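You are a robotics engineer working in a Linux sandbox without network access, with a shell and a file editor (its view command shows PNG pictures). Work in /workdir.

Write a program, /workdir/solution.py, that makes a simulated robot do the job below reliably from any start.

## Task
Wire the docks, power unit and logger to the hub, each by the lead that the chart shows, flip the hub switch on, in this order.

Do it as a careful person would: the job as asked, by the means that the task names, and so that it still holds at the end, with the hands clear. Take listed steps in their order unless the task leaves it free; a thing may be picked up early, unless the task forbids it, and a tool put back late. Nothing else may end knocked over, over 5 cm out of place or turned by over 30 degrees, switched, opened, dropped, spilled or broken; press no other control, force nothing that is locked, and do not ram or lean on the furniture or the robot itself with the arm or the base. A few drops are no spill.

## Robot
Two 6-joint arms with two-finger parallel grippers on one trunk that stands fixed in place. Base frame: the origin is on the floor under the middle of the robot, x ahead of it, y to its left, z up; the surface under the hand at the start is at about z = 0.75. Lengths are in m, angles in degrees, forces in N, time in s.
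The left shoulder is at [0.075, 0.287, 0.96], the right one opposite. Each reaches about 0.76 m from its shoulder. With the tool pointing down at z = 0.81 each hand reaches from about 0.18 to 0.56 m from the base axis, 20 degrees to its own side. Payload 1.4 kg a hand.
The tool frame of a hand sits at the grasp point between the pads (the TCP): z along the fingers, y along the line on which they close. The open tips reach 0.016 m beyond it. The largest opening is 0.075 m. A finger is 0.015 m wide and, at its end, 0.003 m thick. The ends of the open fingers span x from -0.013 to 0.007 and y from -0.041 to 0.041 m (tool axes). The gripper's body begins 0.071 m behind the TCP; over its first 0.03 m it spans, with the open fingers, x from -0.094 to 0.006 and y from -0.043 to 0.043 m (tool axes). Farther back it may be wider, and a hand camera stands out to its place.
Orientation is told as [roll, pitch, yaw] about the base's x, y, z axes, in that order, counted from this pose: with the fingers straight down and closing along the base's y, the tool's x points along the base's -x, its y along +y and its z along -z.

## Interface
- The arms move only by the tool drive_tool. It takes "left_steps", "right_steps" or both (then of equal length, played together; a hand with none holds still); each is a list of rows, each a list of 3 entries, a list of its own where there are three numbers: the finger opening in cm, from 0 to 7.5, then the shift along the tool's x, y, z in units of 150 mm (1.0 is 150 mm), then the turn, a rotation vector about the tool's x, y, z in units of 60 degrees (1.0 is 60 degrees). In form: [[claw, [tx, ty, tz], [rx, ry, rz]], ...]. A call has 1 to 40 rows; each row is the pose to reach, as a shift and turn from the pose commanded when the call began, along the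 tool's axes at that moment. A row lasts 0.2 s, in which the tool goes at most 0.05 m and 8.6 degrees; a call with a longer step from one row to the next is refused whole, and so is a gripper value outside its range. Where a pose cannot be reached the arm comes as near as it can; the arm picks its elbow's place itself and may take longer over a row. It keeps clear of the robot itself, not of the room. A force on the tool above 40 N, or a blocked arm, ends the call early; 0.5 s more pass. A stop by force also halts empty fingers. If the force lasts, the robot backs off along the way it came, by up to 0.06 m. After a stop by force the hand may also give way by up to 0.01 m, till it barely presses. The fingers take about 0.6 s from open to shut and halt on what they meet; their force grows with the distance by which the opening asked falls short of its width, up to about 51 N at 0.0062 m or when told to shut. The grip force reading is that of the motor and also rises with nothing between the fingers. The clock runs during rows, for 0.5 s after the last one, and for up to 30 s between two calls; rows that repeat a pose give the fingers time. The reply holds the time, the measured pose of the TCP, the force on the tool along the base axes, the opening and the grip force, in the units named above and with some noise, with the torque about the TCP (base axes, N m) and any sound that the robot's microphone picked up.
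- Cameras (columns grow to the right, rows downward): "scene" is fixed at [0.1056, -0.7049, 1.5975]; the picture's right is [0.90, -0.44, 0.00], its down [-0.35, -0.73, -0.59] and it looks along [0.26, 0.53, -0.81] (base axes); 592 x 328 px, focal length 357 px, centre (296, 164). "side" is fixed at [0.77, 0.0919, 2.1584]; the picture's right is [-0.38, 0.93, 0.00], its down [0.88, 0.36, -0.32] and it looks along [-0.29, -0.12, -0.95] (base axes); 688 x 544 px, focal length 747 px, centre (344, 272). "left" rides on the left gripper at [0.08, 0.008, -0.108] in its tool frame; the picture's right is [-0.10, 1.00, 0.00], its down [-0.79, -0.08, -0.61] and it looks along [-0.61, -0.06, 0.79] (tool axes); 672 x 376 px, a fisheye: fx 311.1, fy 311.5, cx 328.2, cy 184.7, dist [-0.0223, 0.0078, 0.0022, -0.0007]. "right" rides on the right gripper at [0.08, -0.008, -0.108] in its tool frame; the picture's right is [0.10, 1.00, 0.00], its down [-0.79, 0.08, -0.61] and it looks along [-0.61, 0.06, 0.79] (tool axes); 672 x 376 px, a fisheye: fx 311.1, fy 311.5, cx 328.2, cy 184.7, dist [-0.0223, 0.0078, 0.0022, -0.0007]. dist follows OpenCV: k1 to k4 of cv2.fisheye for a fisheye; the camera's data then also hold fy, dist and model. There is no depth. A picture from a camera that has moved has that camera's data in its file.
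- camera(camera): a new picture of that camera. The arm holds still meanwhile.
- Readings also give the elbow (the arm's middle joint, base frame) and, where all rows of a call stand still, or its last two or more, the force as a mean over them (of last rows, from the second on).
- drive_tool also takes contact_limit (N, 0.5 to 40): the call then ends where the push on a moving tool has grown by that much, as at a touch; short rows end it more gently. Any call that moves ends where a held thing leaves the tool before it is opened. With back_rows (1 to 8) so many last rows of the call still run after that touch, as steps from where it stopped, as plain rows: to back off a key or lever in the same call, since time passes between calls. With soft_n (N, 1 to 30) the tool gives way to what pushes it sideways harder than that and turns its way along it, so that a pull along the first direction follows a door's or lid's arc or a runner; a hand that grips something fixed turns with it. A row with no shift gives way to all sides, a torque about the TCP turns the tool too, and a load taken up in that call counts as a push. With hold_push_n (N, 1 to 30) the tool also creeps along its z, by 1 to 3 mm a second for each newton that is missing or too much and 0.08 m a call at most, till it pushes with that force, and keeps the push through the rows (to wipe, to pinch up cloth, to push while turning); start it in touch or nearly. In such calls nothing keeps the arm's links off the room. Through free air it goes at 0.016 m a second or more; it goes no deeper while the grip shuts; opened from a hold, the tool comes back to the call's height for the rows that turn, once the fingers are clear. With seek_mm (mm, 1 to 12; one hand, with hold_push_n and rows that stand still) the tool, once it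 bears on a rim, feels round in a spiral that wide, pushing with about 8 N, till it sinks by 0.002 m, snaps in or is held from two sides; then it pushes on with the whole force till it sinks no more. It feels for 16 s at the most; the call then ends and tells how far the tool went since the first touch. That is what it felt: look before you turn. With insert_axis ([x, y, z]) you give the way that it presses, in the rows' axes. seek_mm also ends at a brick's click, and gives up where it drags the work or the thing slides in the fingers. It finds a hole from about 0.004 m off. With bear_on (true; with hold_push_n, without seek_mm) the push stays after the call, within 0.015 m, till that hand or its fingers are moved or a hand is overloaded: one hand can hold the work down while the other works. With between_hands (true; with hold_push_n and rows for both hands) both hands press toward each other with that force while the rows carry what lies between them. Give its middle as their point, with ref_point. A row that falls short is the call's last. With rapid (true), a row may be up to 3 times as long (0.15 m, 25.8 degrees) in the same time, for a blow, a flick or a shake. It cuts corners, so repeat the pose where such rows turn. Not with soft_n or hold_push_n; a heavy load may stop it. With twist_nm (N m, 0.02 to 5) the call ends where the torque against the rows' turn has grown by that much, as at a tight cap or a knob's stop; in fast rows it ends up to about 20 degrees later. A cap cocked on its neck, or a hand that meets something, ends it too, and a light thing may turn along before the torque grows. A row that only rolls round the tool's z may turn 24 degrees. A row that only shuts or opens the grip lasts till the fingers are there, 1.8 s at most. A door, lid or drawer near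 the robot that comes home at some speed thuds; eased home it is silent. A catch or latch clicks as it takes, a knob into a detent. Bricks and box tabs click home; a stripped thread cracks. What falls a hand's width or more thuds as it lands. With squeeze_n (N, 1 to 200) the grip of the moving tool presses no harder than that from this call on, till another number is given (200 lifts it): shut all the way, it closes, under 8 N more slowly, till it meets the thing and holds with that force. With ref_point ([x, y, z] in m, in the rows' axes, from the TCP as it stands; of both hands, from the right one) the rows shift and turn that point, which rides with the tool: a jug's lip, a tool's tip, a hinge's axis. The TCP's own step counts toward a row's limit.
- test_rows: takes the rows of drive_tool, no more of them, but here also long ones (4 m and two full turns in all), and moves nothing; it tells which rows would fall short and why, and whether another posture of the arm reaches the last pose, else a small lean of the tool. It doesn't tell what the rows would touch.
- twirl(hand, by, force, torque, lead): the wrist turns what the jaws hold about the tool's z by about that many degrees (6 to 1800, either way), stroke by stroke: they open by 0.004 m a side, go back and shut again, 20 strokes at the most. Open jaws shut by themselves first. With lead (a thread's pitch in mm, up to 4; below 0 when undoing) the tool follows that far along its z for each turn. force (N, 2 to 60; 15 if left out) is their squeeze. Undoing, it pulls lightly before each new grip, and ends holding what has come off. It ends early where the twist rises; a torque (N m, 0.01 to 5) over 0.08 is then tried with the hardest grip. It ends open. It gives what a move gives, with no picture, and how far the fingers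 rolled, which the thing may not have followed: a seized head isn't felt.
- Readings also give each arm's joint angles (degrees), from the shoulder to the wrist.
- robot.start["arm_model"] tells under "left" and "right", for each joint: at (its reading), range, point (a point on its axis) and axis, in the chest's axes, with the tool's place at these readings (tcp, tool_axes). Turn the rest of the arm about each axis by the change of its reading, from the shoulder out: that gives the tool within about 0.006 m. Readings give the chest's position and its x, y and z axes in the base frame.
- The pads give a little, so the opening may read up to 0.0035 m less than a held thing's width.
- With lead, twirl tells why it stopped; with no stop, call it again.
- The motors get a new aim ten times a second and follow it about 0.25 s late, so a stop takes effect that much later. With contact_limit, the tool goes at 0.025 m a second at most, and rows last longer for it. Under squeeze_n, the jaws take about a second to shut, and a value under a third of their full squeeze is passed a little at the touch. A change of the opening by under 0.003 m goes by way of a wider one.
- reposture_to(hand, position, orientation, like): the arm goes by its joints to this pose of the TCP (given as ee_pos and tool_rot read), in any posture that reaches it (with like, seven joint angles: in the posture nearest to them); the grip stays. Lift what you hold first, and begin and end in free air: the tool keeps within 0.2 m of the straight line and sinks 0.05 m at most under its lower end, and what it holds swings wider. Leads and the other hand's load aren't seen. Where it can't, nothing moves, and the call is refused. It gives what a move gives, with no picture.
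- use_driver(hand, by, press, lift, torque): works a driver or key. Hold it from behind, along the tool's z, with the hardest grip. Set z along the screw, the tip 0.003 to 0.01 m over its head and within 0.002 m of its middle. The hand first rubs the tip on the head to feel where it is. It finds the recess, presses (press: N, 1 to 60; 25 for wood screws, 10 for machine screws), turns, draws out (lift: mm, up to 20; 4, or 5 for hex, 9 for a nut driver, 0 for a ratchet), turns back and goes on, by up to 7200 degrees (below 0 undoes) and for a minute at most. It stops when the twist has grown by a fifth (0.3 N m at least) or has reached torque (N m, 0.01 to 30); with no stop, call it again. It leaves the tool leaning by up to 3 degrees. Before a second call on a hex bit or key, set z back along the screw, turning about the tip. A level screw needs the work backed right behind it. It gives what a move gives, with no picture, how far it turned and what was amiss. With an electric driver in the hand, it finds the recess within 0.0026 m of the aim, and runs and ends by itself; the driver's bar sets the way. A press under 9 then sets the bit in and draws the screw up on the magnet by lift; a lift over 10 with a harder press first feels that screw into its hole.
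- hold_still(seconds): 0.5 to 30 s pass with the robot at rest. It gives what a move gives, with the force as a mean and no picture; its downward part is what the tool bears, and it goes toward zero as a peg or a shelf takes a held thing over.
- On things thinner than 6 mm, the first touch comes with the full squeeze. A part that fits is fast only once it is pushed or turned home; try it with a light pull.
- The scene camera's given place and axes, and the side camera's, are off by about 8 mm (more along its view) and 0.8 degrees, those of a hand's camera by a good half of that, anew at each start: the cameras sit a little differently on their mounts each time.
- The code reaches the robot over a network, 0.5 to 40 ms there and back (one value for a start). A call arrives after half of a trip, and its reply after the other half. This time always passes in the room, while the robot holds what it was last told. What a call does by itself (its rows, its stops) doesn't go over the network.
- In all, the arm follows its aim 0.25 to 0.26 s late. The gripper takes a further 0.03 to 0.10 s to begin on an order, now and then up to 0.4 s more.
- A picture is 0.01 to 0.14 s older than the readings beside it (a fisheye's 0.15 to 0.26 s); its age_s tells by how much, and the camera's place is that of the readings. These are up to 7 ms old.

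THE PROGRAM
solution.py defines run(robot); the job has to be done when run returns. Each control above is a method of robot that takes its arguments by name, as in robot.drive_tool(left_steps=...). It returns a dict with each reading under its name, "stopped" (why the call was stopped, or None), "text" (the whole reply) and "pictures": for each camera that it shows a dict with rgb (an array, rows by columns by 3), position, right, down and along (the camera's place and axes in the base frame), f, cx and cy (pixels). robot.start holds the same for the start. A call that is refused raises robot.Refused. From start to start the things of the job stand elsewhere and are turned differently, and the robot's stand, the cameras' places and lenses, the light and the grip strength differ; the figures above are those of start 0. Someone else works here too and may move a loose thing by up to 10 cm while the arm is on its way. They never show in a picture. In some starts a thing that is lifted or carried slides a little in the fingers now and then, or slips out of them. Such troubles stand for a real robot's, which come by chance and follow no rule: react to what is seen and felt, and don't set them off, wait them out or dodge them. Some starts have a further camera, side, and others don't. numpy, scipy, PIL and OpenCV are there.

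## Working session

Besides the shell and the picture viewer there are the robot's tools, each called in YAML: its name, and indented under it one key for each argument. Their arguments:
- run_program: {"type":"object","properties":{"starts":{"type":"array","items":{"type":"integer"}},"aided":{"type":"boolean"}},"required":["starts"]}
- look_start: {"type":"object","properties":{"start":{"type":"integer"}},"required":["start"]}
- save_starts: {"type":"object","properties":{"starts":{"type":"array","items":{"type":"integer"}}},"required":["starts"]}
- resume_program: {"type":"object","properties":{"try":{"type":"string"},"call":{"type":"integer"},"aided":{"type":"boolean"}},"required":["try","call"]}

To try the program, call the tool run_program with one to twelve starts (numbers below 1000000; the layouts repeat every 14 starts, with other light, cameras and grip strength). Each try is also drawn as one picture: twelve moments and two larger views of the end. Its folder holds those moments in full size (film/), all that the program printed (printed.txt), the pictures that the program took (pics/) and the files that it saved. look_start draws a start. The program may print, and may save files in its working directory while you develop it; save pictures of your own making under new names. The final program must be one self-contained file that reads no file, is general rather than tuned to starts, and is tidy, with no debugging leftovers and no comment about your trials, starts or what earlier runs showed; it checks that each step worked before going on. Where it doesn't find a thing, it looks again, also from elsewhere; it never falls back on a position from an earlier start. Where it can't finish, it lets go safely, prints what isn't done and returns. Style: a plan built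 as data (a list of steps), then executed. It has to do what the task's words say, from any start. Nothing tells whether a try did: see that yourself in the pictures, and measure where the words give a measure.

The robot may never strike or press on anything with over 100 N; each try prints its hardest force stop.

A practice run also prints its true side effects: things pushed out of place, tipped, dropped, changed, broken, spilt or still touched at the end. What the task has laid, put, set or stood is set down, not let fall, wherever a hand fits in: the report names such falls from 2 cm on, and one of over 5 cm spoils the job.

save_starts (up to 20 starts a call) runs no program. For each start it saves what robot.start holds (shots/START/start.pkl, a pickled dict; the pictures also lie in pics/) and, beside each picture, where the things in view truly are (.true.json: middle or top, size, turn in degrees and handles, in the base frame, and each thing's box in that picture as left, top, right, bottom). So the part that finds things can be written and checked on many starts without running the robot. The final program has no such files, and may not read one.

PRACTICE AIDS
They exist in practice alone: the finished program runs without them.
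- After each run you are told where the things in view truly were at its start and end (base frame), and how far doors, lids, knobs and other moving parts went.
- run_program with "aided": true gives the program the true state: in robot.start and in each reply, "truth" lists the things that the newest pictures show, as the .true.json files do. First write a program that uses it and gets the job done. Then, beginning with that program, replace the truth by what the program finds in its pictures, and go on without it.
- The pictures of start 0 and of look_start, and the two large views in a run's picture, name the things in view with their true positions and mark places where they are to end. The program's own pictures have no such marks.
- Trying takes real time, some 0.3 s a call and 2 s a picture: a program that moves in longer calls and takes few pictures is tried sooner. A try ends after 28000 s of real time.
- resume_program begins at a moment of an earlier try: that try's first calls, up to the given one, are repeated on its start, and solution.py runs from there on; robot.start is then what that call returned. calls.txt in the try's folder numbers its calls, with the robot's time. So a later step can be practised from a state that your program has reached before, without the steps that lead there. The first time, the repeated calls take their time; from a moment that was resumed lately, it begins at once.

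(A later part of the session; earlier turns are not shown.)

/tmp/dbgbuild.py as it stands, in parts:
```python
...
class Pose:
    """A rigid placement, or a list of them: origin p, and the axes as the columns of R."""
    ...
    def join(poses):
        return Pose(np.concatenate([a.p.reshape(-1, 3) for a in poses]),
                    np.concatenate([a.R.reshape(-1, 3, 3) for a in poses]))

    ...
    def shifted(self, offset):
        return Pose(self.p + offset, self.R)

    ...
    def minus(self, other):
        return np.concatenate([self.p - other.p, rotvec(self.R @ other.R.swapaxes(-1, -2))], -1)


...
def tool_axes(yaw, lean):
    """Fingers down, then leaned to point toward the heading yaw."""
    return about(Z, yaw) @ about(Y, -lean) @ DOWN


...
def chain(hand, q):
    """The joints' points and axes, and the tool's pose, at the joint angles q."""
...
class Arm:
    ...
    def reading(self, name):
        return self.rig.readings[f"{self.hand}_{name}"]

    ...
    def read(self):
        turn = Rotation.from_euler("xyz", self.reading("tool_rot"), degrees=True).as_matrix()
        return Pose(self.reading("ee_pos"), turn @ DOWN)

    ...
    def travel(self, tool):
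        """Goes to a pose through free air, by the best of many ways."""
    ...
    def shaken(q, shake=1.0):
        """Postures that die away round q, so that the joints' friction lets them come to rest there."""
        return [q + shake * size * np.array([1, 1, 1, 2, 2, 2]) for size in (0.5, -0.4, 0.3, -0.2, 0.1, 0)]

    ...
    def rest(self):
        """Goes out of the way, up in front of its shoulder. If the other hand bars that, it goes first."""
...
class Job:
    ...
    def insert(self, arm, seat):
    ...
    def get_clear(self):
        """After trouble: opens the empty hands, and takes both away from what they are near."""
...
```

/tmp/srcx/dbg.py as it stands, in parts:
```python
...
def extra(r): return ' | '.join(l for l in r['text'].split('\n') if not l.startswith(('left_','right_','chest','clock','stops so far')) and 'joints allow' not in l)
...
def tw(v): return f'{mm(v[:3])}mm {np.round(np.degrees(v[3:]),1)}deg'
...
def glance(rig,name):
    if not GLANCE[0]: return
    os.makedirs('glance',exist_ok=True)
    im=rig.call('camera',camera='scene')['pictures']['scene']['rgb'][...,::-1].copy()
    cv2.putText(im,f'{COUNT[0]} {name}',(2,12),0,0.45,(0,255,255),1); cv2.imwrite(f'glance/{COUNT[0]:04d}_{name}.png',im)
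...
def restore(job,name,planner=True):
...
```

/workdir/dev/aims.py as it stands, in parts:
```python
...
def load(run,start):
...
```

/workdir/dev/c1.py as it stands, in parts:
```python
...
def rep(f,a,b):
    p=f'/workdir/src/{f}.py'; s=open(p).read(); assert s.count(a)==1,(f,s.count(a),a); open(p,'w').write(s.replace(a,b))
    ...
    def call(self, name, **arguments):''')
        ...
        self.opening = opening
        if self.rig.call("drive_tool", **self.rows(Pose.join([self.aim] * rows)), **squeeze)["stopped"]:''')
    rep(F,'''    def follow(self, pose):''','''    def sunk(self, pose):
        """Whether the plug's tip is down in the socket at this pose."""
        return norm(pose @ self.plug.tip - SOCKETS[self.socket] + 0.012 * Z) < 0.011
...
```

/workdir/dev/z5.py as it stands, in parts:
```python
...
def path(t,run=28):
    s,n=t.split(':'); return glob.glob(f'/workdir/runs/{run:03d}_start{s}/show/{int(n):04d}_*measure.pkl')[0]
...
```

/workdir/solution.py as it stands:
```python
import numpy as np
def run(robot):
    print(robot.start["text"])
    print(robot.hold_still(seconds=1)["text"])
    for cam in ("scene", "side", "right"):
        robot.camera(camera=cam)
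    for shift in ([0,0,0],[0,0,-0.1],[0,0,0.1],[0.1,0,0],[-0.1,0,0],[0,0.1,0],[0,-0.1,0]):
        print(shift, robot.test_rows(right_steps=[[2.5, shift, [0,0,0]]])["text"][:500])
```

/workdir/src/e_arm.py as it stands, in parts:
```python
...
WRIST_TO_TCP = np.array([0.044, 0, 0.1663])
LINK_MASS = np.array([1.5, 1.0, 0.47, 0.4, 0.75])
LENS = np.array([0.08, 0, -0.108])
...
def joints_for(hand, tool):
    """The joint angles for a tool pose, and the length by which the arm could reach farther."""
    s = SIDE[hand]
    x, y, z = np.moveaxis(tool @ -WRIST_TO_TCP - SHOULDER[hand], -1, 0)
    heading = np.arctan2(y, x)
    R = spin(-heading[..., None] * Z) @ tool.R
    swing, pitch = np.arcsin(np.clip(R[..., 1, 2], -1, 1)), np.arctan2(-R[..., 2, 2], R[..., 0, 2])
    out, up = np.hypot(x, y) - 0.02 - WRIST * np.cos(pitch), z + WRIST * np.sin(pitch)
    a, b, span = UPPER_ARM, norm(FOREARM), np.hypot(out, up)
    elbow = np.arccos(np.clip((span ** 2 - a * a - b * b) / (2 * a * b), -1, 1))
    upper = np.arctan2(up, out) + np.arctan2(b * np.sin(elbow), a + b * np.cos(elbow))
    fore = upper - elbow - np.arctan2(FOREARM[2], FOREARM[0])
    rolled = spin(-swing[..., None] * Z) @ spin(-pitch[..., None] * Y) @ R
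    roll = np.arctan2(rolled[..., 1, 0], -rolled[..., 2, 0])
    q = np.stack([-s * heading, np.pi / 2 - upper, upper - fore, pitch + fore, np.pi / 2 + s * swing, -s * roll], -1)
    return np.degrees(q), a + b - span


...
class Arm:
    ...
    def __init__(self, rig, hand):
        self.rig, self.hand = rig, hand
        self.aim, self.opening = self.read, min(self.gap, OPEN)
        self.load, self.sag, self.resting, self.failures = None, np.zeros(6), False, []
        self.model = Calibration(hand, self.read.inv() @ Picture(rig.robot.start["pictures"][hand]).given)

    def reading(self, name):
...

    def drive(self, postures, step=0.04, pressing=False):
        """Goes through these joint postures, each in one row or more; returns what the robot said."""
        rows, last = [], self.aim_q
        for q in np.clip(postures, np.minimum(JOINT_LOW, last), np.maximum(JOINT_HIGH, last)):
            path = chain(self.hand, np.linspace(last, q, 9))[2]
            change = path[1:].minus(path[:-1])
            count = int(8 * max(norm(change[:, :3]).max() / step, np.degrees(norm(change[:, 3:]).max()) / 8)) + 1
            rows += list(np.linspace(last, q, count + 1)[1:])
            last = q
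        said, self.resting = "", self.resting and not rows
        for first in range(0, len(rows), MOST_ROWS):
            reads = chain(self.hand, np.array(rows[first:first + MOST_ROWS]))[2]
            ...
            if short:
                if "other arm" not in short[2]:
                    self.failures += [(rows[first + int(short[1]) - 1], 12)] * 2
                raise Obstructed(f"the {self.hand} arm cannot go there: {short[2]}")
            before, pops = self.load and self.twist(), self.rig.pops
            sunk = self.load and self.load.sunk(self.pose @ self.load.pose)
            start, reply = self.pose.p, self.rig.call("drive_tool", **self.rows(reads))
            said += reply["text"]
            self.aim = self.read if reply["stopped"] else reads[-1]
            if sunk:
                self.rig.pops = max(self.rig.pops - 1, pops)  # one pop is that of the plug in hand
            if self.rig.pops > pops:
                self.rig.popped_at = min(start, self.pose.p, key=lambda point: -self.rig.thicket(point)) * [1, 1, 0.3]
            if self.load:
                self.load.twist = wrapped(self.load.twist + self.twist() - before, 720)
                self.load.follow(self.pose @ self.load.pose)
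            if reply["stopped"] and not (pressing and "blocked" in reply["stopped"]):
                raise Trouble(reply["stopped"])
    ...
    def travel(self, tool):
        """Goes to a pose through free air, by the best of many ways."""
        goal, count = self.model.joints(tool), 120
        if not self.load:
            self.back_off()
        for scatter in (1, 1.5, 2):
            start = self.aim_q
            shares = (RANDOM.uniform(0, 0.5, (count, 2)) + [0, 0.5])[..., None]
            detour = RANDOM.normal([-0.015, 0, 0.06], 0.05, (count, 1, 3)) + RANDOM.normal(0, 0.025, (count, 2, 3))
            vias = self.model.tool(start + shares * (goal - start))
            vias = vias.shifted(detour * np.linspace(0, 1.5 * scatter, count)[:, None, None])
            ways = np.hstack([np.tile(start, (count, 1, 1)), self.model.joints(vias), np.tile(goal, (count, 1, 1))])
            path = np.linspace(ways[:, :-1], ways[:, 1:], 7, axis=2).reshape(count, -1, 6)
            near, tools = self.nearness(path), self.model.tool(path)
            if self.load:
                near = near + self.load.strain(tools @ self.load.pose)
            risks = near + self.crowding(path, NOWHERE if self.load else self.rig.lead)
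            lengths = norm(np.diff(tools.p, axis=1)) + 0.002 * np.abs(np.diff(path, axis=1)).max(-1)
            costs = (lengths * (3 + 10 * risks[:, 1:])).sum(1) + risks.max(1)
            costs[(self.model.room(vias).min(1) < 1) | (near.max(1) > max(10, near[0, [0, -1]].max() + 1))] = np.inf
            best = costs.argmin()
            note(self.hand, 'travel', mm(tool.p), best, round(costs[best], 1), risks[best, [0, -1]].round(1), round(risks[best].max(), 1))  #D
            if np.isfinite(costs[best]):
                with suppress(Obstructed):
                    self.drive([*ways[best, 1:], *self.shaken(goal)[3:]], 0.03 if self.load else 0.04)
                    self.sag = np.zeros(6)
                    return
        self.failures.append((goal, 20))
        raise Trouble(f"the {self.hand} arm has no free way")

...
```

```bash
cd /workdir/dev; cat > c13.py <<'E'
from c1 import *
rep(A,'''    elbow = np.arccos(np.clip((span ** 2 - a * a - b * b) / (2 * a * b), -1, 1))
''','''    elbow = np.maximum(np.arccos(np.clip((span ** 2 - a * a - b * b) / (2 * a * b), -1, 1)), np.radians(LEAST_BEND))
''')
rep(A,'''LINK_MASS =''','''LEAST_BEND = 15  # a straighter elbow may snap through to the wrong side
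STRAIGHT = 13.8  # the reading of a straight elbow
LINK_MASS =''')
rep(A,'''        self.load, self.sag, self.resting, self.failures = None, np.zeros(6), False, []
''','''        self.load, self.sag, self.resting, self.failures = None, np.zeros(6), False, []
        self.jolted = False  # after a stop, the aim is known only roughly
''')
rep(A,'''        rows, last = [], self.aim_q
''','''        if self.reading("joint angles")[3] < STRAIGHT + LEAST_BEND / 3:
            self.reposture(self.q)
        rows, last = [], self.aim_q
''')
rep(A,'''            self.aim = self.read if reply["stopped"] else reads[-1]
''','''            self.note_aim(reads[-1], reply)
''')
rep(A,'''    def drive(self, postures,''','''    def note_aim(self, aim, reply):
        self.aim, self.jolted = (self.read, True) if reply["stopped"] else (aim, self.jolted)

    def reposture(self, q):
        """Commands a posture outright. That makes the aim exact, and bends the elbow the right way."""
        aim = chain(self.hand, q)[2]
        turn = Rotation.from_matrix(aim.R @ DOWN).as_euler("xyz", degrees=True)
        with suppress(Trouble):
            reply = self.rig.call("reposture_to", hand=self.hand, position=aim.p.tolist(), orientation=turn.tolist(),
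                                  like=np.insert(q, 2, 0).tolist())
            self.jolted = False
            self.note_aim(aim, reply)

    def drive(self, postures,''')
rep(A,'''        if self.rig.call("drive_tool", **self.rows(Pose.join([self.aim] * rows)), **squeeze)["stopped"]:
            self.aim = self.read
''','''        self.note_aim(self.aim, self.rig.call("drive_tool", **self.rows(Pose.join([self.aim] * rows)), **squeeze))
''')
rep(A,'''                    self.sag = np.zeros(6)
                    return
''','''                    if self.jolted:
                        self.reposture(self.aim_q)
                    self.sag = np.zeros(6)
                    return
''')
E
python3 c13.py; cd ../src; cat [a-z]_*.py dbg.py > ../solution.py; cat >> ../solution.py <<'E'
def run(robot):
    job=Job(robot); restore(job,'/tmp/state104.pkl' if os.path.exists('/tmp/state104.pkl') else '/workdir/dev/state104.pkl',planner=False)
    rig=job.rig; rig.readings.update({k:v for k,v in robot.start.items() if k!='pictures'})
    for a in job.arms.values(): a.aim=a.read; a.opening=a.gap
    arm=job.arms['right']; arm.jolted=True
    orig=Rig.call
    def loud(self,name,**a):
        t=self.readings['clock']
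        try: r=orig(self,name,**a)
        except Trouble as e: print('REFUSED',name,e); raise
        if name not in('test_rows','camera'):
            h=a.get('hand') or [k for k in a if k.endswith('_steps')][0][:-6]
            print(name,h,round(r['clock']-t,1),r[h+'_ee_pos'],r[h+'_tool_rot'],r[h+'_joint angles'],extra(r)[:300], a if name=='reposture_to' else '')
        return r
    Rig.call=loud
    glance(rig,'a')
    arm.drive([])
    print('off',tw(arm.read.minus(arm.aim)))
    glance(rig,'b')
    arm.jolted=True
    job.get_clear()
    arm.rest()
    print('off',tw(arm.read.minus(arm.aim)))
    glance(rig,'c')
    # an artificial offset, cured at the end of a travel near the table
    arm.aim=arm.aim.shifted(np.array([0.005,0.003,-0.004])); arm.jolted=True
    arm.travel(Pose([-0.15,-0.15,0.05],tool_axes(10,20)))
    print('off',tw(arm.read.minus(arm.aim)))
    arm.drive(arm.shaken(arm.aim_q))
    print('off',tw(arm.read.minus(arm.aim)))
    arm.aim=arm.aim.shifted(np.array([0.005,0.003,-0.004])); arm.jolted=True
    arm.travel(Pose([-0.15,-0.15,0.03],tool_axes(10,40)))
    print('off',tw(arm.read.minus(arm.aim)))
    glance(rig,'d')
E
cp /tmp/state104.pkl /workdir/dev/state104.pkl; python3 -m py_compile ../solution.py
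```

```text
(no output)
```

resume_program:
  try: "041_start104"
  call: 2201

```text
start 104: the program crashed; ended at 2465 s after 2 calls; force stops 0; side effects: none; picture: runs/048_start104/film.png
truly, at the start (base frame, m): red lead middle [0.312, 0.044, 0.752]; red plug middle [0.32, -0.119, 0.754], turned -173.0 degrees; red plug middle [0.309, 0.208, 0.754], turned 2.0 degrees; yellow lead middle [0.337, -0.246, 0.754]; yellow plug middle [0.396, -0.093, 0.754], turned -19.0 degrees; yellow plug middle [0.29, -0.402, 0.754], turned 168.0 degrees; green lead middle [0.339, 0.122, 0.752]; green plug middle [0.344, -0.042, 0.754], turned -172.0 degrees; green plug middle [0.352, 0.285, 0.754], turned -6.0 degrees; blue lead middle [0.321, -0.346, 0.752]; blue plug middle [0.305, -0.182, 0.754], turned 10.0 degrees; blue plug middle [0.314, -0.51, 0.754], turned 171.0 degrees; black lead middle [0.47, 0.065, 0.753]; black plug middle [0.469, -0.101, 0.755], turned 179.0 degrees; black plug middle [0.472, 0.23, 0.755], turned -1.0 degrees; white lead middle [0.467, -0.403, 0.753]
truly, at the end (base frame, m): red lead middle [0.608, -0.053, 0.821]; red plug middle [0.538, -0.088, 0.791], turned 178.0 degrees; red plug middle [0.613, 0.011, 0.793], turned -177.0 degrees; yellow lead middle [0.569, -0.126, 0.838]; yellow plug middle [0.537, -0.122, 0.792], turned 1.0 degrees; yellow plug middle [0.614, -0.09, 0.794], turned 1.0 degrees; green lead middle [0.589, -0.123, 0.837]; green plug middle [0.537, -0.156, 0.791], turned -180.0 degrees; green plug middle [0.614, -0.189, 0.793], turned 177.0 degrees; blue lead middle [0.617, -0.219, 0.82]; blue plug middle [0.538, -0.19, 0.791], turned 180.0 degrees; blue plug middle [0.611, -0.29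, 0.793], turned 177.0 degrees; black lead middle [0.548, 0.046, 0.865]; black plug middle [0.538, -0.054, 0.791], turned 180.0 degrees; black plug middle [0.559, 0.136, 0.791], turned -89.0 degrees; white lead middle [0.565, -0.317, 0.832]
reposture_to right 1.1 [0.6387, -0.3882, 0.8101] [-2.1, -29.2, -42.5] [-5.7, 87.1, 0.0, 0.2, 69.9, 108.8, 33.6]  {'hand': 'right', 'position': [0.6410050531015693, -0.3881147590307985, 0.8107121745666961], 'orientation': [-1.7000000000000024, -29.800000000000004, -42.7], 'like': [-5.627226458512555, 73.15206994487946, 0.0, 28.760785111791236, 54.51421262926209, 108.85221300833622, 33.55706220270517]}
Traceback (most recent call last):
  File "solution.py", line 2510, in run
    arm.drive([])
    ~~~~~~~~~^^^^
  File "solution.py", line 995, in drive
    for q in np.clip(postures, np.minimum(JOINT_LOW, last), np.maximum(JOINT_HIGH, last)):
             ~~~~~~~^^^^^^^^^^^^^^^^^^^^^^^^^^^^^^^^^^^^^^^^^^^^^^^^^^^^^^^^^^^^^^^^^^^^^
ValueError: operands could not be broadcast together with shapes (0,) (6,) (6,)
```

```bash
cd /workdir/dev; python3 - <<'E'
from c1 import *
rep(A,'self.reposture(self.q)\n','self.reposture(self.q + [0, -13, 22, -9, 0, 0])\n')
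E
cd ../src; sed -n '/^def run(robot):$/,$p' ../solution.py | awk '/^def run\(robot\):$/{n++} n==2' > /tmp/tail.py; sed -i 's/arm.drive(\[\])/arm.drive(np.zeros((0,6)))/' /tmp/tail.py;  cat [a-z]_*.py dbg.py /tmp/tail.py > ../solution.py; python3 -m py_compile ../solution.py; head -5 /tmp/tail.py
```

```text
def run(robot):
    job=Job(robot); restore(job,'/tmp/state104.pkl' if os.path.exists('/tmp/state104.pkl') else '/workdir/dev/state104.pkl',planner=False)
    rig=job.rig; rig.readings.update({k:v for k,v in robot.start.items() if k!='pictures'})
    for a in job.arms.values(): a.aim=a.read; a.opening=a.gap
    arm=job.arms['right']; arm.jolted=True
```

resume_program:
  try: "041_start104"
  call: 2201

```text
start 104: the program crashed; ended at 2478 s after 13 calls; force stops 0; side effects: none; picture: runs/049_start104/film.png
truly, at the start (base frame, m): red lead middle [0.312, 0.044, 0.752]; red plug middle [0.32, -0.119, 0.754], turned -173.0 degrees; red plug middle [0.309, 0.208, 0.754], turned 2.0 degrees; yellow lead middle [0.337, -0.246, 0.754]; yellow plug middle [0.396, -0.093, 0.754], turned -19.0 degrees; yellow plug middle [0.29, -0.402, 0.754], turned 168.0 degrees; green lead middle [0.339, 0.122, 0.752]; green plug middle [0.344, -0.042, 0.754], turned -172.0 degrees; green plug middle [0.352, 0.285, 0.754], turned -6.0 degrees; blue lead middle [0.321, -0.346, 0.752]; blue plug middle [0.305, -0.182, 0.754], turned 10.0 degrees; blue plug middle [0.314, -0.51, 0.754], turned 171.0 degrees; black lead middle [0.47, 0.065, 0.753]; black plug middle [0.469, -0.101, 0.755], turned 179.0 degrees; black plug middle [0.472, 0.23, 0.755], turned -1.0 degrees; white lead middle [0.467, -0.403, 0.753]
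truly, at the end (base frame, m): red lead middle [0.608, -0.053, 0.821]; red plug middle [0.538, -0.088, 0.791], turned 178.0 degrees; red plug middle [0.613, 0.011, 0.793], turned -177.0 degrees; yellow lead middle [0.569, -0.126, 0.838]; yellow plug middle [0.537, -0.122, 0.792], turned 1.0 degrees; yellow plug middle [0.614, -0.09, 0.794], turned 1.0 degrees; green lead middle [0.589, -0.123, 0.837]; green plug middle [0.537, -0.156, 0.791], turned -180.0 degrees; green plug middle [0.614, -0.189, 0.793], turned 177.0 degrees; blue lead middle [0.617, -0.219, 0.82]; blue plug middle [0.538, -0.19, 0.791], turned 180.0 degrees; blue plug middle [0.611, -0.29, 0.793], turned 177.0 degrees; black lead middle [0.548, 0.046, 0.865]; black plug middle [0.538, -0.054, 0.791], turned 180.0 degrees; black plug middle [0.559, 0.136, 0.791], turned -89.0 degrees; white lead middle [0.565, -0.317, 0.832]
6721, 92.59041726936483, -3.325956843413581]}
reposture_to right 0.8 [0.5261, -0.3789, 0.9912] [-4.0, -21.7, -4.7] [-8.3, 37.0, 0.0, 53.2, 67.9, 92.7, -3.4]  {'hand': 'right', 'position': [0.5274128396387416, -0.37763260430053, 0.9910458357973848], 'orientation': [-3.9000000000000017, -20.999999999999993, -4.700000000000005], 'like': [-8.200579888304029, 38.36769013919284, 0.0, 50.760785111791236, 69.68486907795452, 92.63983983338696, -3.2712867222511557]}
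drive_tool right 3.3 [0.3116, -0.3347, 0.9985] [-1.4, -10.4, 0.1] [-6.6, -4.0, 0.0, 103.4, 70.1, 90.2, -6.6] stopped in row 11 (right hand): the arm was blocked; the commanded pose is now the measured one 
Traceback (most recent call last):
  File "solution.py", line 1185, in rest
    go(self)
    ~~^^^^^^
  File "solution.py", line 1181, in go
    arm.travel(arm.model.foot() @ Pose([0.29, 0.33 * SIDE[arm.hand], 1.0], tool_axes(0, 5)))
    ~~~~~~~~~~^^^^^^^^^^^^^^^^^^^^^^^^^^^^^^^^^^^^^^^^^^^^^^^^^^^^^^^^^^^^^^^^^^^^^^^^^^^^^^
  File "solution.py", line 1109, in travel
    self.drive([*ways[best, 1:], *self.shaken(goal)[3:]], 0.03 if self.load else 0.04)
    ~~~~~~~~~~^^^^^^^^^^^^^^^^^^^^^^^^^^^^^^^^^^^^^^^^^^^^^^^^^^^^^^^^^^^^^^^^^^^^^^^^
  File "solution.py", line 1022, in drive
    raise Trouble(reply["stopped"])
<run_path>.Trouble: stopped in row 13 (right hand): the arm was blocked; the commanded pose is now the measured one

During handling of the above exception, another exception occurred:

Traceback (most recent call last):
  File "solution.py", line 2515, in run
    arm.rest()
    ~~~~~~~~^^
  File "solution.py", line 1190, in rest
    go(self)
    ~~^^^^^^
  File "solution.py", line 1181, in go
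    arm.travel(arm.model.foot() @ Pose([0.29, 0.33 * SIDE[arm.hand], 1.0], tool_axes(0, 5)))
    ~~~~~~~~~~^^^^^^^^^^^^^^^^^^^^^^^^^^^^^^^^^^^^^^^^^^^^^^^^^^^^^^^^^^^^^^^^^^^^^^^^^^^^^^
  File "solution.py", line 1109, in travel
    self.drive([*ways[best, 1:], *self.shaken(goal)[3:]], 0.03 if self.load else 0.04)
    ~~~~~~~~~~^^^^^^^^^^^^^^^^^^^^^^^^^^^^^^^^^^^^^^^^^^^^^^^^^^^^^^^^^^^^^^^^^^^^^^^^
  File "solution.py", line 1022, in drive
    raise Trouble(reply["stopped"])
<run_path>.Trouble: stopped in row 11 (right hand): the arm was blocked; the commanded pose is now the measured one
```

```bash
cd /workdir/runs/049_start104; cut -c1-260 printed.txt | head -20; cat notes.txt | cut -c1-200; ls . glance; cd /workdir; python3 - <<'E'
import cv2,glob,numpy as np
fs=sorted(glob.glob('/workdir/runs/049_start104/glance/*.png'))
ims=[cv2.resize(cv2.imread(f),None,fx=1.5,fy=1.5) for f in fs]
cv2.imwrite('/workdir/view/a.png',np.vstack(ims))
E
```

```text
reposture_to right 1.3 [0.6286, -0.3875, 0.8299] [-3.1, -28.1, -42.4] [-5.7, 84.8, 0.0, 0.0, 73.9, 108.9, 33.9]  {'hand': 'right', 'position': [0.6156084044076936, -0.38561241099400456, 0.8260504638966131], 'orientation': [-1.7000000000000055, -29.800000000000
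off [13.  -1.9  3.8]mm [ 0.2  2.1 -0.4]deg
reposture_to right 0.9 [0.6176, -0.3865, 0.8409] [-4.2, -26.6, -42.5] [-5.7, 83.3, 0.0, 0.1, 77.3, 109.0, 34.5]  {'hand': 'right', 'position': [0.6020385278730767, -0.3848568139391714, 0.8440304180715329], 'orientation': [-3.099999999999998, -28.09999999999998
reposture_to right 0.8 [0.6043, -0.3854, 0.854] [-5.6, -24.8, -42.5] [-5.7, 81.6, 0.0, 0.1, 81.4, 109.1, 35.2]  {'hand': 'right', 'position': [0.5909101798008738, -0.3838349367674082, 0.85439842730101], 'orientation': [-4.199999999999997, -26.600000000000012, 
drive_tool right 3.7 [0.5753, -0.3837, 0.9707] [-4.0, -22.4, -4.5] [-8.1, 66.0, 0.0, 3.6, 87.8, 92.6, -3.3] stopped in row 13 (right hand): the arm was blocked; the commanded pose is now the measured one 
drive_tool left 1.8 [0.2955, 0.331, 0.9994] [-0.8, -6.4, -2.2] [-7.1, -3.6, 0.0, 102.9, 74.5, 88.2, -9.3]  
reposture_to right 1.3 [0.5598, -0.3823, 0.9883] [-3.9, -21.0, -4.7] [-8.2, 60.8, 0.0, 9.5, 88.5, 92.6, -3.3]  {'hand': 'right', 'position': [0.5450681840912625, -0.37926530272556386, 0.977399034296713], 'orientation': [-4.0, -22.899999999999988, -4.4999999999
reposture_to right 0.8 [0.5261, -0.3789, 0.9912] [-4.0, -21.7, -4.7] [-8.3, 37.0, 0.0, 53.2, 67.9, 92.7, -3.4]  {'hand': 'right', 'position': [0.5274128396387416, -0.37763260430053, 0.9910458357973848], 'orientation': [-3.9000000000000017, -20.999999999999993,
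drive_tool right 3.3 [0.3116, -0.3347, 0.9985] [-1.4, -10.4, 0.1] [-6.6, -4.0, 0.0, 103.4, 70.1, 90.2, -6.6] stopped in row 11 (right hand): the arm was blocked; the commanded pose is now the measured one 
Traceback (most recent call last):
  File "solution.py", line 1185, in rest
    go(self)
    ~~^^^^^^
  File "solution.py", line 1181, in go
    arm.travel(arm.model.foot() @ Pose([0.29, 0.33 * SIDE[arm.hand], 1.0], tool_axes(0, 5)))
    ~~~~~~~~~~^^^^^^^^^^^^^^^^^^^^^^^^^^^^^^^^^^^^^^^^^^^^^^^^^^^^^^^^^^^^^^^^^^^^^^^^^^^^^^
  File "solution.py", line 1109, in travel
    self.drive([*ways[best, 1:], *self.shaken(goal)[3:]], 0.03 if self.load else 0.04)
    ~~~~~~~~~~^^^^^^^^^^^^^^^^^^^^^^^^^^^^^^^^^^^^^^^^^^^^^^^^^^^^^^^^^^^^^^^^^^^^^^^^
  File "solution.py", line 1022, in drive
[3 3s] right way out 0 0 [0. 0.]
[4 4s] right travel [-223.2 -191.6  250.1] 17 1.4 [0. 0.] 0.0
[7 6s]    robot: stopped in row 13 (right hand): the arm was blocked; the commanded pose is now the measured one
[7 6s] left way out 0 0 [0. 0.]
[7 7s] left travel [-239.9  472.8  251.9] 0 0.0 [0. 0.] 0.0
[9 7s] right way out 0 0 [0. 0.]
[10 8s] right travel [-223.2 -191.6  250.1] 0 1.0 [0. 0.] 0.0
[13 10s]    robot: stopped in row 11 (right hand): the arm was blocked; the commanded pose is now the measured one
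.:
calls.txt
film
film.png
glance
log.pkl
notes.txt
pics
printed.txt
solution.py

glance:
0001_a.png
0003_b.png
```

View /workdir/runs/049_start104/film.png

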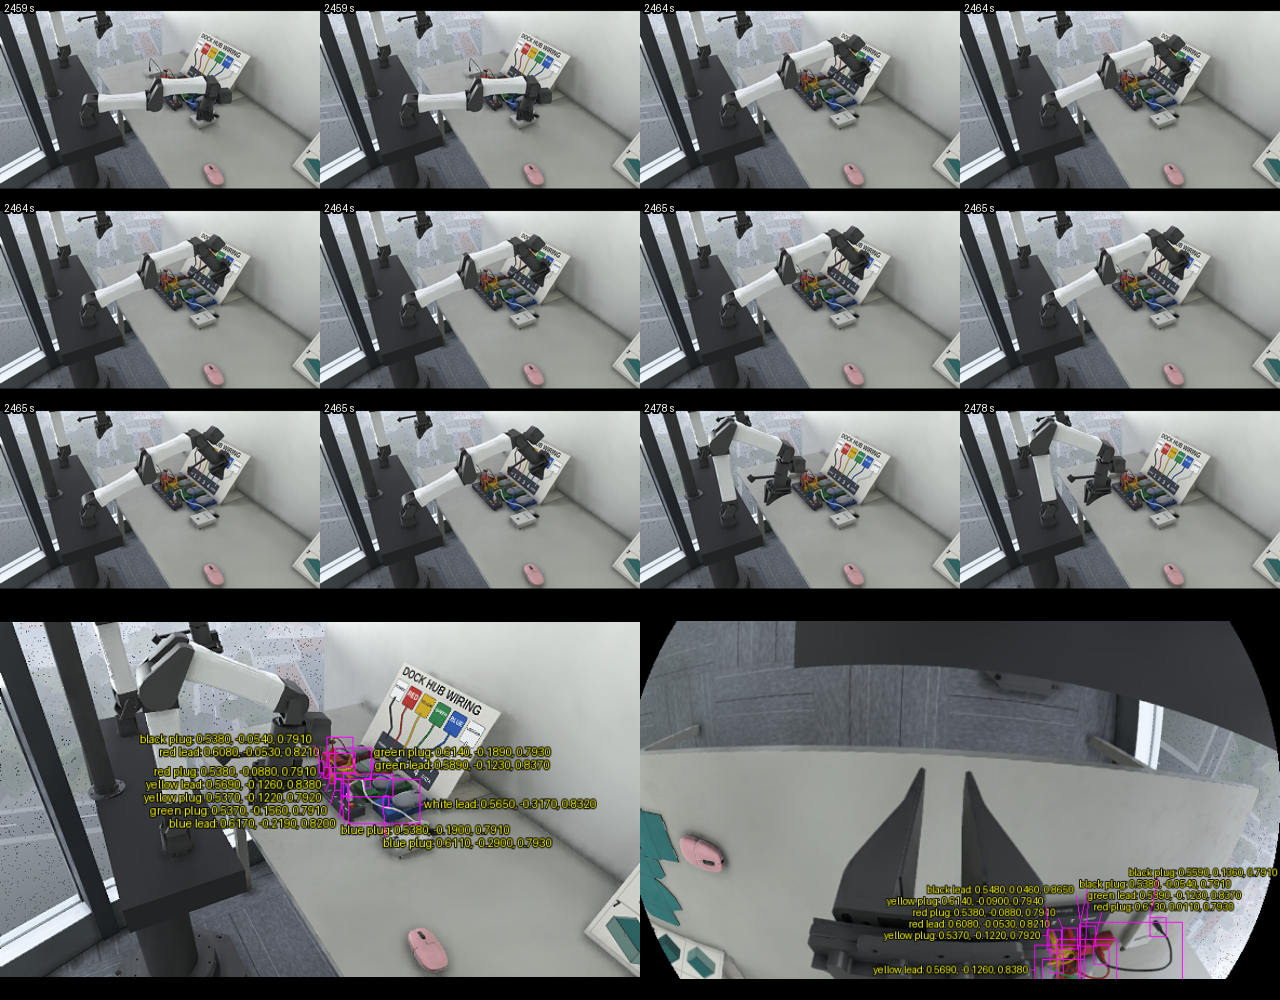

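```bash
cd /workdir/dev; python3 - <<'E'
import pickle,numpy as np
f=open('/workdir/runs/049_start104/log.pkl','rb')
while True:
    try: n,name,a,r=pickle.load(f)
    except EOFError: break
    if name=='camera': continue
    print('---',n,name,{k:(len(v) if 'steps' in k else np.round(v,1) if k!='hand' else v) for k,v in a.items()})
    if n>=11 and 'right_steps' in a and name=='drive_tool':
        for w in a['right_steps']: print('   ',np.round(np.array(w[1])*150,1),np.round(np.array(w[2])*60,1))
    print('\n'.join(l for l in r['text'].split('\n') if not l.startswith(('left','chest'))))
st=pickle.load(open('/workdir/shots/104/start.pkl','rb'))
print(st['arm_model']['right'])
E
```

```text
--- 2 reposture_to {'hand': 'right', 'position': array([ 0.6, -0.4,  0.8]), 'orientation': array([ -1.7, -29.8, -42.7]), 'like': array([ -5.6,  60.2,   0. ,  50.8,  45.5, 108.9,  33.6])}
clock: 2465.2
right_ee_pos: [0.6286, -0.3875, 0.8299]
right_tool_rot: [-3.1, -28.1, -42.4]
right_force: [-3.0, 0.1, -1.4]
right_moment: [-0.01, 0.05, 0.04]
right_finger_gap: 0.0208
right_grasp_force: 0.0
right_joint angles: [-5.7, 84.8, 0.0, 0.0, 73.9, 108.9, 33.9]
right_elbow: [0.3423, -0.3279, 0.9838]
stops so far: 11, the hardest at 53 N
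--- 4 reposture_to {'hand': 'right', 'position': array([ 0.6, -0.4,  0.8]), 'orientation': array([ -3.1, -28.1, -42.4]), 'like': array([ -5.7,  57.7,   0. ,  50.8,  50.1, 108.9,  33.9])}
clock: 2466.1
right_ee_pos: [0.6176, -0.3865, 0.8409]
right_tool_rot: [-4.2, -26.6, -42.5]
right_force: [-2.8, 0.6, -1.2]
right_moment: [0.02, -0.06, 0.0]
right_finger_gap: 0.0208
right_grasp_force: 0.1
right_joint angles: [-5.7, 83.3, 0.0, 0.1, 77.3, 109.0, 34.5]
right_elbow: [0.3409, -0.3279, 0.991]
stops so far: 11, the hardest at 53 N
--- 5 reposture_to {'hand': 'right', 'position': array([ 0.6, -0.4,  0.9]), 'orientation': array([ -4.2, -26.6, -42.5]), 'like': array([ -5.7,  56.3,   0. ,  50.8,  53.6, 109. ,  34.5])}
clock: 2466.9
right_ee_pos: [0.6043, -0.3854, 0.854]
right_tool_rot: [-5.6, -24.8, -42.5]
right_force: [-3.7, 0.5, -2.1]
right_moment: [0.02, -0.06, 0.01]
right_finger_gap: 0.0208
right_grasp_force: 0.2
right_joint angles: [-5.7, 81.6, 0.0, 0.1, 81.4, 109.1, 35.2]
right_elbow: [0.3402, -0.3281, 0.999]
stops so far: 11, the hardest at 53 N
--- 6 test_rows {'right_steps': 13}
every row is in reach
--- 7 drive_tool {'right_steps': 13}
clock: 2470.6
right_ee_pos: [0.5753, -0.3837, 0.9707]
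right_tool_rot: [-4.0, -22.4, -4.5]
right_force: [-3.3, 0.1, -3.3]
right_moment: [0.02, 0.04, -0.01]
right_finger_gap: 0.0208
right_grasp_force: 0.0
right_joint angles: [-8.1, 66.0, 0.0, 3.6, 87.8, 92.6, -3.3]
right_elbow: [0.3189, -0.337, 1.067]
right joints allow a turn about the tool's z of: [20.0, -10.0]
stops so far: 12, the hardest at 53 N
stopped in row 13 (right hand): the arm was blocked; the commanded pose is now the measured one
--- 8 test_rows {'left_steps': 6}
every row is in reach
--- 9 drive_tool {'left_steps': 6}
clock: 2472.4
right_ee_pos: [0.5762, -0.3837, 0.9728]
right_tool_rot: [-4.0, -22.9, -4.5]
right_force: [-2.6, 0.2, -0.8]
right_moment: [-0.02, 0.01, 0.0]
right_finger_gap: 0.0208
right_grasp_force: 0.0
right_joint angles: [-8.1, 65.5, 0.0, 4.2, 87.2, 92.6, -3.3]
right_elbow: [0.3179, -0.337, 1.069]
stops so far: 12, the hardest at 53 N
--- 10 reposture_to {'hand': 'right', 'position': array([ 0.5, -0.4,  1. ]), 'orientation': array([ -4. , -22.9,  -4.5]), 'like': array([-8.1, 40.5,  0. , 50.8, 65.7, 92.6, -3.3])}
clock: 2473.7
right_ee_pos: [0.5598, -0.3823, 0.9883]
right_tool_rot: [-3.9, -21.0, -4.7]
right_force: [0.4, 0.5, 0.3]
right_moment: [-0.03, -0.03, 0.05]
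right_finger_gap: 0.0208
right_grasp_force: 0.0
right_joint angles: [-8.2, 60.8, 0.0, 9.5, 88.5, 92.6, -3.3]
right_elbow: [0.3081, -0.3359, 1.0888]
stops so far: 12, the hardest at 53 N
--- 11 reposture_to {'hand': 'right', 'position': array([ 0.5, -0.4,  1. ]), 'orientation': array([ -3.9, -21. ,  -4.7]), 'like': array([-8.2, 38.4,  0. , 50.8, 69.7, 92.6, -3.3])}
clock: 2474.5
right_ee_pos: [0.5261, -0.3789, 0.9912]
right_tool_rot: [-4.0, -21.7, -4.7]
right_force: [-2.9, 1.7, -2.1]
right_moment: [-0.03, -0.02, 0.02]
right_finger_gap: 0.0208
right_grasp_force: 0.1
right_joint angles: [-8.3, 37.0, 0.0, 53.2, 67.9, 92.7, -3.4]
right_elbow: [0.237, -0.3259, 1.1711]
stops so far: 12, the hardest at 53 N
--- 12 test_rows {'right_steps': 11}
every row is in reach
--- 13 drive_tool {'right_steps': 11}
    [-2.   2.3  9.9] [-0.2 -1.1 -0.4]
    [20.   4.9 -9.1] [-0.7  0.5 -1.1]
    [ 44.1   7.4 -26.7] [-1.2  2.1 -1.8]
    [ 70.2   9.9 -42.7] [-1.7  3.6 -2.5]
    [ 98.1  12.3 -57. ] [-2.2  5.2 -3.2]
    [129.9  14.8 -70.3] [-2.7  6.9 -3.9]
    [163.2  17.3 -81.1] [-3.3  8.6 -4.7]
    [197.7  19.6 -89.4] [-3.8 10.3 -5.4]
    [194.9  19.4 -90.2] [-4.1  9.4 -5.6]
    [199.1  19.6 -89.1] [-3.7 10.7 -5.3]
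    [197.7  19.6 -89.4] [-3.8 10.3 -5.4]
clock: 2477.8
right_ee_pos: [0.3116, -0.3347, 0.9985]
right_tool_rot: [-1.4, -10.4, 0.1]
right_force: [-0.8, 0.3, -1.1]
right_moment: [-0.02, 0.04, 0.02]
right_finger_gap: 0.0208
right_grasp_force: 0.0
right_joint angles: [-6.6, -4.0, 0.0, 103.4, 70.1, 90.2, -6.6]
right_elbow: [0.0609, -0.2999, 1.2229]
right joints allow a turn about the tool's z of: [130.0, -120.0]
stops so far: 13, the hardest at 53 N
stopped in row 11 (right hand): the arm was blocked; the commanded pose is now the measured one
{'at': [0.07, 4.36, 0.0, 91.82, 82.93, 90.14, -0.16], 'range': [[-148.0, 173.0], [-88.0, 118.0], [0.0, 0.0], [2.0, 175.0], [-88.0, 88.0], [2.0, 178.0], [-118.0, 118.0]], 'point': [[0.06, -0.3, -0.0409], [0.08, -0.3, 0.0], [0.08, -0.3, 0.0], [0.1001, -0.2999, 0.2632], [0.3501, -0.2996, 0.2965], [0.3908, -0.2996, 0.2231], [0.3518, -0.2997, 0.1872]], 'axis': [[0.0, 0.0, 1.0], [-0.0012, 1.0, 0.0], [0.0, 0.0, 0.0], [-0.0012, 1.0, 0.0], [-0.0012, 1.0, 0.0], [-0.9999, -0.0012, -0.0156], [0.0156, -0.0025, -0.9999]], 'slides': [False, False, False, False, False, False, False], 'tcp': [0.3099, -0.3002, 0.0556], 'tool_axes': [[-0.9999, -0.0041, -0.0156], [-0.004, 1.0, -0.0026], [0.0156, -0.0025, -0.9999]]}
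```

```bash
cd /workdir/src; cat > /tmp/tail.py <<'E'
def run(robot):
    job=Job(robot); restore(job,'/workdir/dev/state104.pkl',planner=False)
    rig=job.rig; rig.readings.update({k:v for k,v in robot.start.items() if k!='pictures'})
    for a in job.arms.values(): a.aim=a.read; a.opening=a.gap
    arm=job.arms['right']; arm.jolted=False
    orig=Rig.call
    def loud(self,name,**a):
        t=self.readings['clock']
        try: r=orig(self,name,**a)
        except Trouble as e: print('REFUSED',name,e); raise
        if name not in('test_rows','camera'):
            h='right'
            print(name,len(a.get('right_steps',[])),round(r['clock']-t,1),r[h+'_ee_pos'],r[h+'_tool_rot'],r[h+'_joint angles'],extra(r)[:60], np.round(a['like'],1) if name=='reposture_to' else '')
        return r
    Rig.call=loud
    def off(): print('   off',tw(arm.read.minus(arm.aim)))
    def bent(e):
        q=np.delete(arm.reading('joint angles'),2); d=e-q[2]; return q+d*np.array([0,-0.55,1,-0.45,0,0])
    for e in (15,22,35,50):
        arm.reposture(bent(e)); off()
        rig.call('hold_still',seconds=0.5); off()
    for k in range(2):
        for tool in (Pose([-0.15,-0.15,0.2],tool_axes(10,20)),Pose([-0.02,-0.25,0.22],tool_axes(0,20)),Pose([-0.2,-0.19,0.25],tool_axes(0,5))):
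            try: arm.travel(tool)
            except Trouble as e: print('T',e)
            off(); arm.jolted=False
E
cat [a-z]_*.py dbg.py /tmp/tail.py > ../solution.py; python3 -m py_compile ../solution.py
```

```text
(no output)
```

resume_program:
  try: "041_start104"
  call: 2201

```text
start 104: the program ran to its end; ended at 2496 s after 28 calls; force stops 0; side effects: none; picture: runs/050_start104/film.png
truly, at the start (base frame, m): red lead middle [0.312, 0.044, 0.752]; red plug middle [0.32, -0.119, 0.754], turned -173.0 degrees; red plug middle [0.309, 0.208, 0.754], turned 2.0 degrees; yellow lead middle [0.337, -0.246, 0.754]; yellow plug middle [0.396, -0.093, 0.754], turned -19.0 degrees; yellow plug middle [0.29, -0.402, 0.754], turned 168.0 degrees; green lead middle [0.339, 0.122, 0.752]; green plug middle [0.344, -0.042, 0.754], turned -172.0 degrees; green plug middle [0.352, 0.285, 0.754], turned -6.0 degrees; blue lead middle [0.321, -0.346, 0.752]; blue plug middle [0.305, -0.182, 0.754], turned 10.0 degrees; blue plug middle [0.314, -0.51, 0.754], turned 171.0 degrees; black lead middle [0.47, 0.065, 0.753]; black plug middle [0.469, -0.101, 0.755], turned 179.0 degrees; black plug middle [0.472, 0.23, 0.755], turned -1.0 degrees; white lead middle [0.467, -0.403, 0.753]
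truly, at the end (base frame, m): red lead middle [0.608, -0.053, 0.821]; red plug middle [0.538, -0.088, 0.791], turned 178.0 degrees; red plug middle [0.613, 0.011, 0.793], turned -177.0 degrees; yellow lead middle [0.569, -0.126, 0.838]; yellow plug middle [0.537, -0.122, 0.792], turned 1.0 degrees; yellow plug middle [0.614, -0.09, 0.794], turned 1.0 degrees; green lead middle [0.589, -0.123, 0.837]; green plug middle [0.537, -0.156, 0.791], turned -180.0 degrees; green plug middle [0.614, -0.189, 0.793], turned 177.0 degrees; blue lead middle [0.617, -0.219, 0.82]; blue plug middle [0.538, -0.19, 0.791], turned 180.0 degrees; blue plug middle [0.611, -0.29, 0.793], turned 177.0 degrees; black lead middle [0.548, 0.046, 0.865]; black plug middle [0.538, -0.054, 0.791], turned 180.0 degrees; black plug middle [0.559, 0.136, 0.791], turned -89.0 degrees; white lead middle [0.565, -0.317, 0.832]
20.8, -41.7] [-5.9, 80.1, 0.0, 0.9, 87.2, 109.2, 35.4]  [ -5.8  54.8   0.   50.8  59.2 109.2  34.8]
drive_tool 11 3.2 [0.5823, -0.2872, 0.9412] [-1.2, -19.7, 7.1] [1.6, 70.5, 0.0, 1.2, 88.6, 89.4, -5.2] stopped in row 11 (right hand): the arm was blocked; the com 
T stopped in row 11 (right hand): the arm was blocked; the commanded pose is now the measured one
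   off [0. 0. 0.]mm [0. 0. 0.]deg
reposture_to 0 1.3 [0.5824, -0.2877, 0.9566] [-1.4, -21.1, 7.2] [1.6, 67.6, 0.0, 3.5, 87.7, 89.4, -5.2]  [ 1.6 44.   0.  50.8 65.5 89.4 -5.1]
reposture_to 0 0.8 [0.5826, -0.2879, 0.9611] [-1.5, -21.7, 7.1] [1.6, 67.1, 0.0, 3.6, 87.6, 89.4, -5.2]  [ 1.6 42.3  0.  50.8 65.8 89.4 -5.2]
drive_tool 8 2.2 [0.5727, -0.4051, 0.9737] [-1.7, -23.5, -0.4] [-11.6, 66.3, 0.0, 2.1, 88.1, 87.2, -10.3]  
   off [ 55.8 -10.9  -5.7]mm [ 0.4  2.1 -1.1]deg
reposture_to 0 0.9 [0.5728, -0.4051, 0.9738] [-1.7, -23.5, -0.4] [-11.6, 66.3, 0.0, 2.1, 88.1, 87.2, -10.3]  [-11.6  40.3   0.   50.8  65.5  87.2 -10.3]
reposture_to 0 0.8 [0.5728, -0.4051, 0.9739] [-1.7, -23.5, -0.4] [-11.6, 66.3, 0.0, 2.1, 88.1, 87.2, -10.3]  [-11.6  40.3   0.   50.8  65.5  87.2 -10.3]
drive_tool 10 3.1 [0.5732, -0.4055, 0.9705] [-1.7, -23.3, -0.4] [-11.6, 67.2, 0.0, 1.1, 88.4, 87.2, -10.3] stopped in row 10 (right hand): the arm was blocked; the com 
T stopped in row 10 (right hand): the arm was blocked; the commanded pose is now the measured one
   off [0. 0. 0.]mm [0. 0. 0.]deg
reposture_to 0 1.3 [0.5568, -0.4024, 0.9725] [-0.9, -19.5, -0.7] [-11.7, 63.7, 0.0, 7.2, 89.8, 87.2, -10.3]  [-11.6  40.7   0.   50.8  65.3  87.3 -10.3]
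reposture_to 0 0.8 [0.5224, -0.3963, 0.9821] [-1.1, -20.4, -0.8] [-11.8, 38.3, 0.0, 52.6, 68.8, 87.2, -10.3]  [-11.7  40.2   0.   50.8  69.7  87.2 -10.3]
drive_tool 9 2.8 [0.3879, -0.2901, 0.9587] [-2.1, -27.8, 10.8] [1.7, -3.5, 0.0, 114.5, 41.1, 87.9, -8.0] stopped in row 9 (right hand): the arm was blocked; the comm 
T stopped in row 9 (right hand): the arm was blocked; the commanded pose is now the measured one
   off [0. 0. 0.]mm [0. 0. 0.]deg
drive_tool 10 3.2 [0.5097, -0.392, 0.9655] [-1.6, -22.1, 0.6] [-11.6, 31.4, 0.0, 68.0, 58.6, 87.1, -11.2] stopped in row 10 (right hand): the arm was blocked; the com 
T stopped in row 10 (right hand): the arm was blocked; the commanded pose is now the measured one
   off [0. 0. 0.]mm [0. 0. 0.]deg
drive_tool 9 2.4 [0.3416, -0.334, 1.0047] [-1.6, -11.8, 0.6] [-5.7, 1.2, 0.0, 96.9, 69.9, 90.3, -6.2]  
   off [ 4.2 -1.6  2.5]mm [-0.3 -1.3  0.1]deg
```

```bash
cd /workdir/runs; cat $(ls -d 0*_start104 | tail -1)/printed.txt | cut -c1-240
```

```text
reposture_to 0 0.9 [0.656, -0.3902, 0.8376] [1.0, -32.8, -44.2] [-5.7, 79.2, 0.0, 11.4, 62.1, 108.9, 33.6]  [ -5.6  79.3   0.   15.   62.1 108.9  33.5]
   off [11.5 -1.8 21.1]mm [-0.3 -3.8 -0.2]deg
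hold_still 0 1.0 [0.6403, -0.3886, 0.8053] [-2.7, -28.7, -42.3] [-5.7, 82.4, 0.0, 11.0, 64.5, 108.9, 33.6]  
   off [ -4.2  -0.2 -11.2]mm [ 0.2  1.4 -0.1]deg
reposture_to 0 0.8 [0.6406, -0.3896, 0.8162] [-2.2, -29.1, -42.7] [-5.8, 79.4, 0.0, 14.6, 63.2, 108.9, 33.6]  [ -5.7  76.4   0.   22.   59.6 108.9  33.6]
   off [ 2.8 -0.9  5.5]mm [ 0.  -0.6 -0.1]deg
hold_still 0 1.0 [0.6447, -0.3907, 0.8233] [-1.4, -30.2, -43.0] [-5.8, 79.4, 0.0, 13.4, 63.3, 108.9, 33.6]  
   off [ 6.9 -2.  12.6]mm [-0.2 -1.9 -0. ]deg
reposture_to 0 1.0 [0.6284, -0.3893, 0.8214] [-3.6, -27.8, -42.1] [-5.8, 85.8, 0.0, -0.1, 73.3, 109.1, 33.6]  [ -5.8  67.5   0.   35.   53.6 108.9  33.6]
   off [ -5.1  -0.1 -11.4]mm [ 0.2  2.9 -0.1]deg
hold_still 0 1.0 [0.625, -0.3889, 0.812] [-4.4, -26.9, -41.7] [-5.8, 86.7, 0.0, 0.0, 73.5, 109.1, 33.6]  
   off [ -8.5   0.3 -20.8]mm [ 0.3  4.1 -0.1]deg
reposture_to 0 0.9 [0.6119, -0.3877, 0.8406] [-5.2, -25.5, -41.9] [-5.9, 83.2, 0.0, 0.0, 78.7, 109.0, 34.2]  [ -5.8  59.2   0.   50.   51.  109.1  33.6]
   off [13.5 -1.4  6.7]mm [ 0.4  1.5 -0.5]deg
hold_still 0 1.0 [0.6118, -0.3877, 0.8405] [-5.3, -25.5, -41.9] [-5.9, 83.3, 0.0, 0.0, 78.7, 109.0, 34.2]  
   off [13.4 -1.4  6.6]mm [ 0.4  1.6 -0.6]deg
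reposture_to 0 0.8 [0.5976, -0.3861, 0.8514] [-6.9, -23.4, -41.8] [-5.8, 81.8, 0.0, 0.1, 82.8, 109.2, 34.8]  [ -5.9  56.2   0.   50.8  55.  109.1  34.2]
reposture_to 0 0.9 [0.5809, -0.3842, 0.8618] [-8.8, -20.8, -41.7] [-5.9, 80.1, 0.0, 0.9, 87.2, 109.2, 35.4]  [ -5.8  54.8   0.   50.8  59.2 109.2  34.8]
drive_tool 11 3.2 [0.5823, -0.2872, 0.9412] [-1.2, -19.7, 7.1] [1.6, 70.5, 0.0, 1.2, 88.6, 89.4, -5.2] stopped in row 11 (right hand): the arm was blocked; the com 
T stopped in row 11 (right hand): the arm was blocked; the commanded pose is now the measured one
   off [0. 0. 0.]mm [0. 0. 0.]deg
reposture_to 0 1.3 [0.5824, -0.2877, 0.9566] [-1.4, -21.1, 7.2] [1.6, 67.6, 0.0, 3.5, 87.7, 89.4, -5.2]  [ 1.6 44.   0.  50.8 65.5 89.4 -5.1]
reposture_to 0 0.8 [0.5826, -0.2879, 0.9611] [-1.5, -21.7, 7.1] [1.6, 67.1, 0.0, 3.6, 87.6, 89.4, -5.2]  [ 1.6 42.3  0.  50.8 65.8 89.4 -5.2]
drive_tool 8 2.2 [0.5727, -0.4051, 0.9737] [-1.7, -23.5, -0.4] [-11.6, 66.3, 0.0, 2.1, 88.1, 87.2, -10.3]  
   off [ 55.8 -10.9  -5.7]mm [ 0.4  2.1 -1.1]deg
reposture_to 0 0.9 [0.5728, -0.4051, 0.9738] [-1.7, -23.5, -0.4] [-11.6, 66.3, 0.0, 2.1, 88.1, 87.2, -10.3]  [-11.6  40.3   0.   50.8  65.5  87.2 -10.3]
reposture_to 0 0.8 [0.5728, -0.4051, 0.9739] [-1.7, -23.5, -0.4] [-11.6, 66.3, 0.0, 2.1, 88.1, 87.2, -10.3]  [-11.6  40.3   0.   50.8  65.5  87.2 -10.3]
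drive_tool 10 3.1 [0.5732, -0.4055, 0.9705] [-1.7, -23.3, -0.4] [-11.6, 67.2, 0.0, 1.1, 88.4, 87.2, -10.3] stopped in row 10 (right hand): the arm was blocked; the com 
T stopped in row 10 (right hand): the arm was blocked; the commanded pose is now the measured one
   off [0. 0. 0.]mm [0. 0. 0.]deg
reposture_to 0 1.3 [0.5568, -0.4024, 0.9725] [-0.9, -19.5, -0.7] [-11.7, 63.7, 0.0, 7.2, 89.8, 87.2, -10.3]  [-11.6  40.7   0.   50.8  65.3  87.3 -10.3]
reposture_to 0 0.8 [0.5224, -0.3963, 0.9821] [-1.1, -20.4, -0.8] [-11.8, 38.3, 0.0, 52.6, 68.8, 87.2, -10.3]  [-11.7  40.2   0.   50.8  69.7  87.2 -10.3]
drive_tool 9 2.8 [0.3879, -0.2901, 0.9587] [-2.1, -27.8, 10.8] [1.7, -3.5, 0.0, 114.5, 41.1, 87.9, -8.0] stopped in row 9 (right hand): the arm was blocked; the comm 
T stopped in row 9 (right hand): the arm was blocked; the commanded pose is now the measured one
   off [0. 0. 0.]mm [0. 0. 0.]deg
drive_tool 10 3.2 [0.5097, -0.392, 0.9655] [-1.6, -22.1, 0.6] [-11.6, 31.4, 0.0, 68.0, 58.6, 87.1, -11.2] stopped in row 10 (right hand): the arm was blocked; the com 
T stopped in row 10 (right hand): the arm was blocked; the commanded pose is now the measured one
   off [0. 0. 0.]mm [0. 0. 0.]deg
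drive_tool 9 2.4 [0.3416, -0.334, 1.0047] [-1.6, -11.8, 0.6] [-5.7, 1.2, 0.0, 96.9, 69.9, 90.3, -6.2]  
   off [ 4.2 -1.6  2.5]mm [-0.3 -1.3  0.1]deg
```

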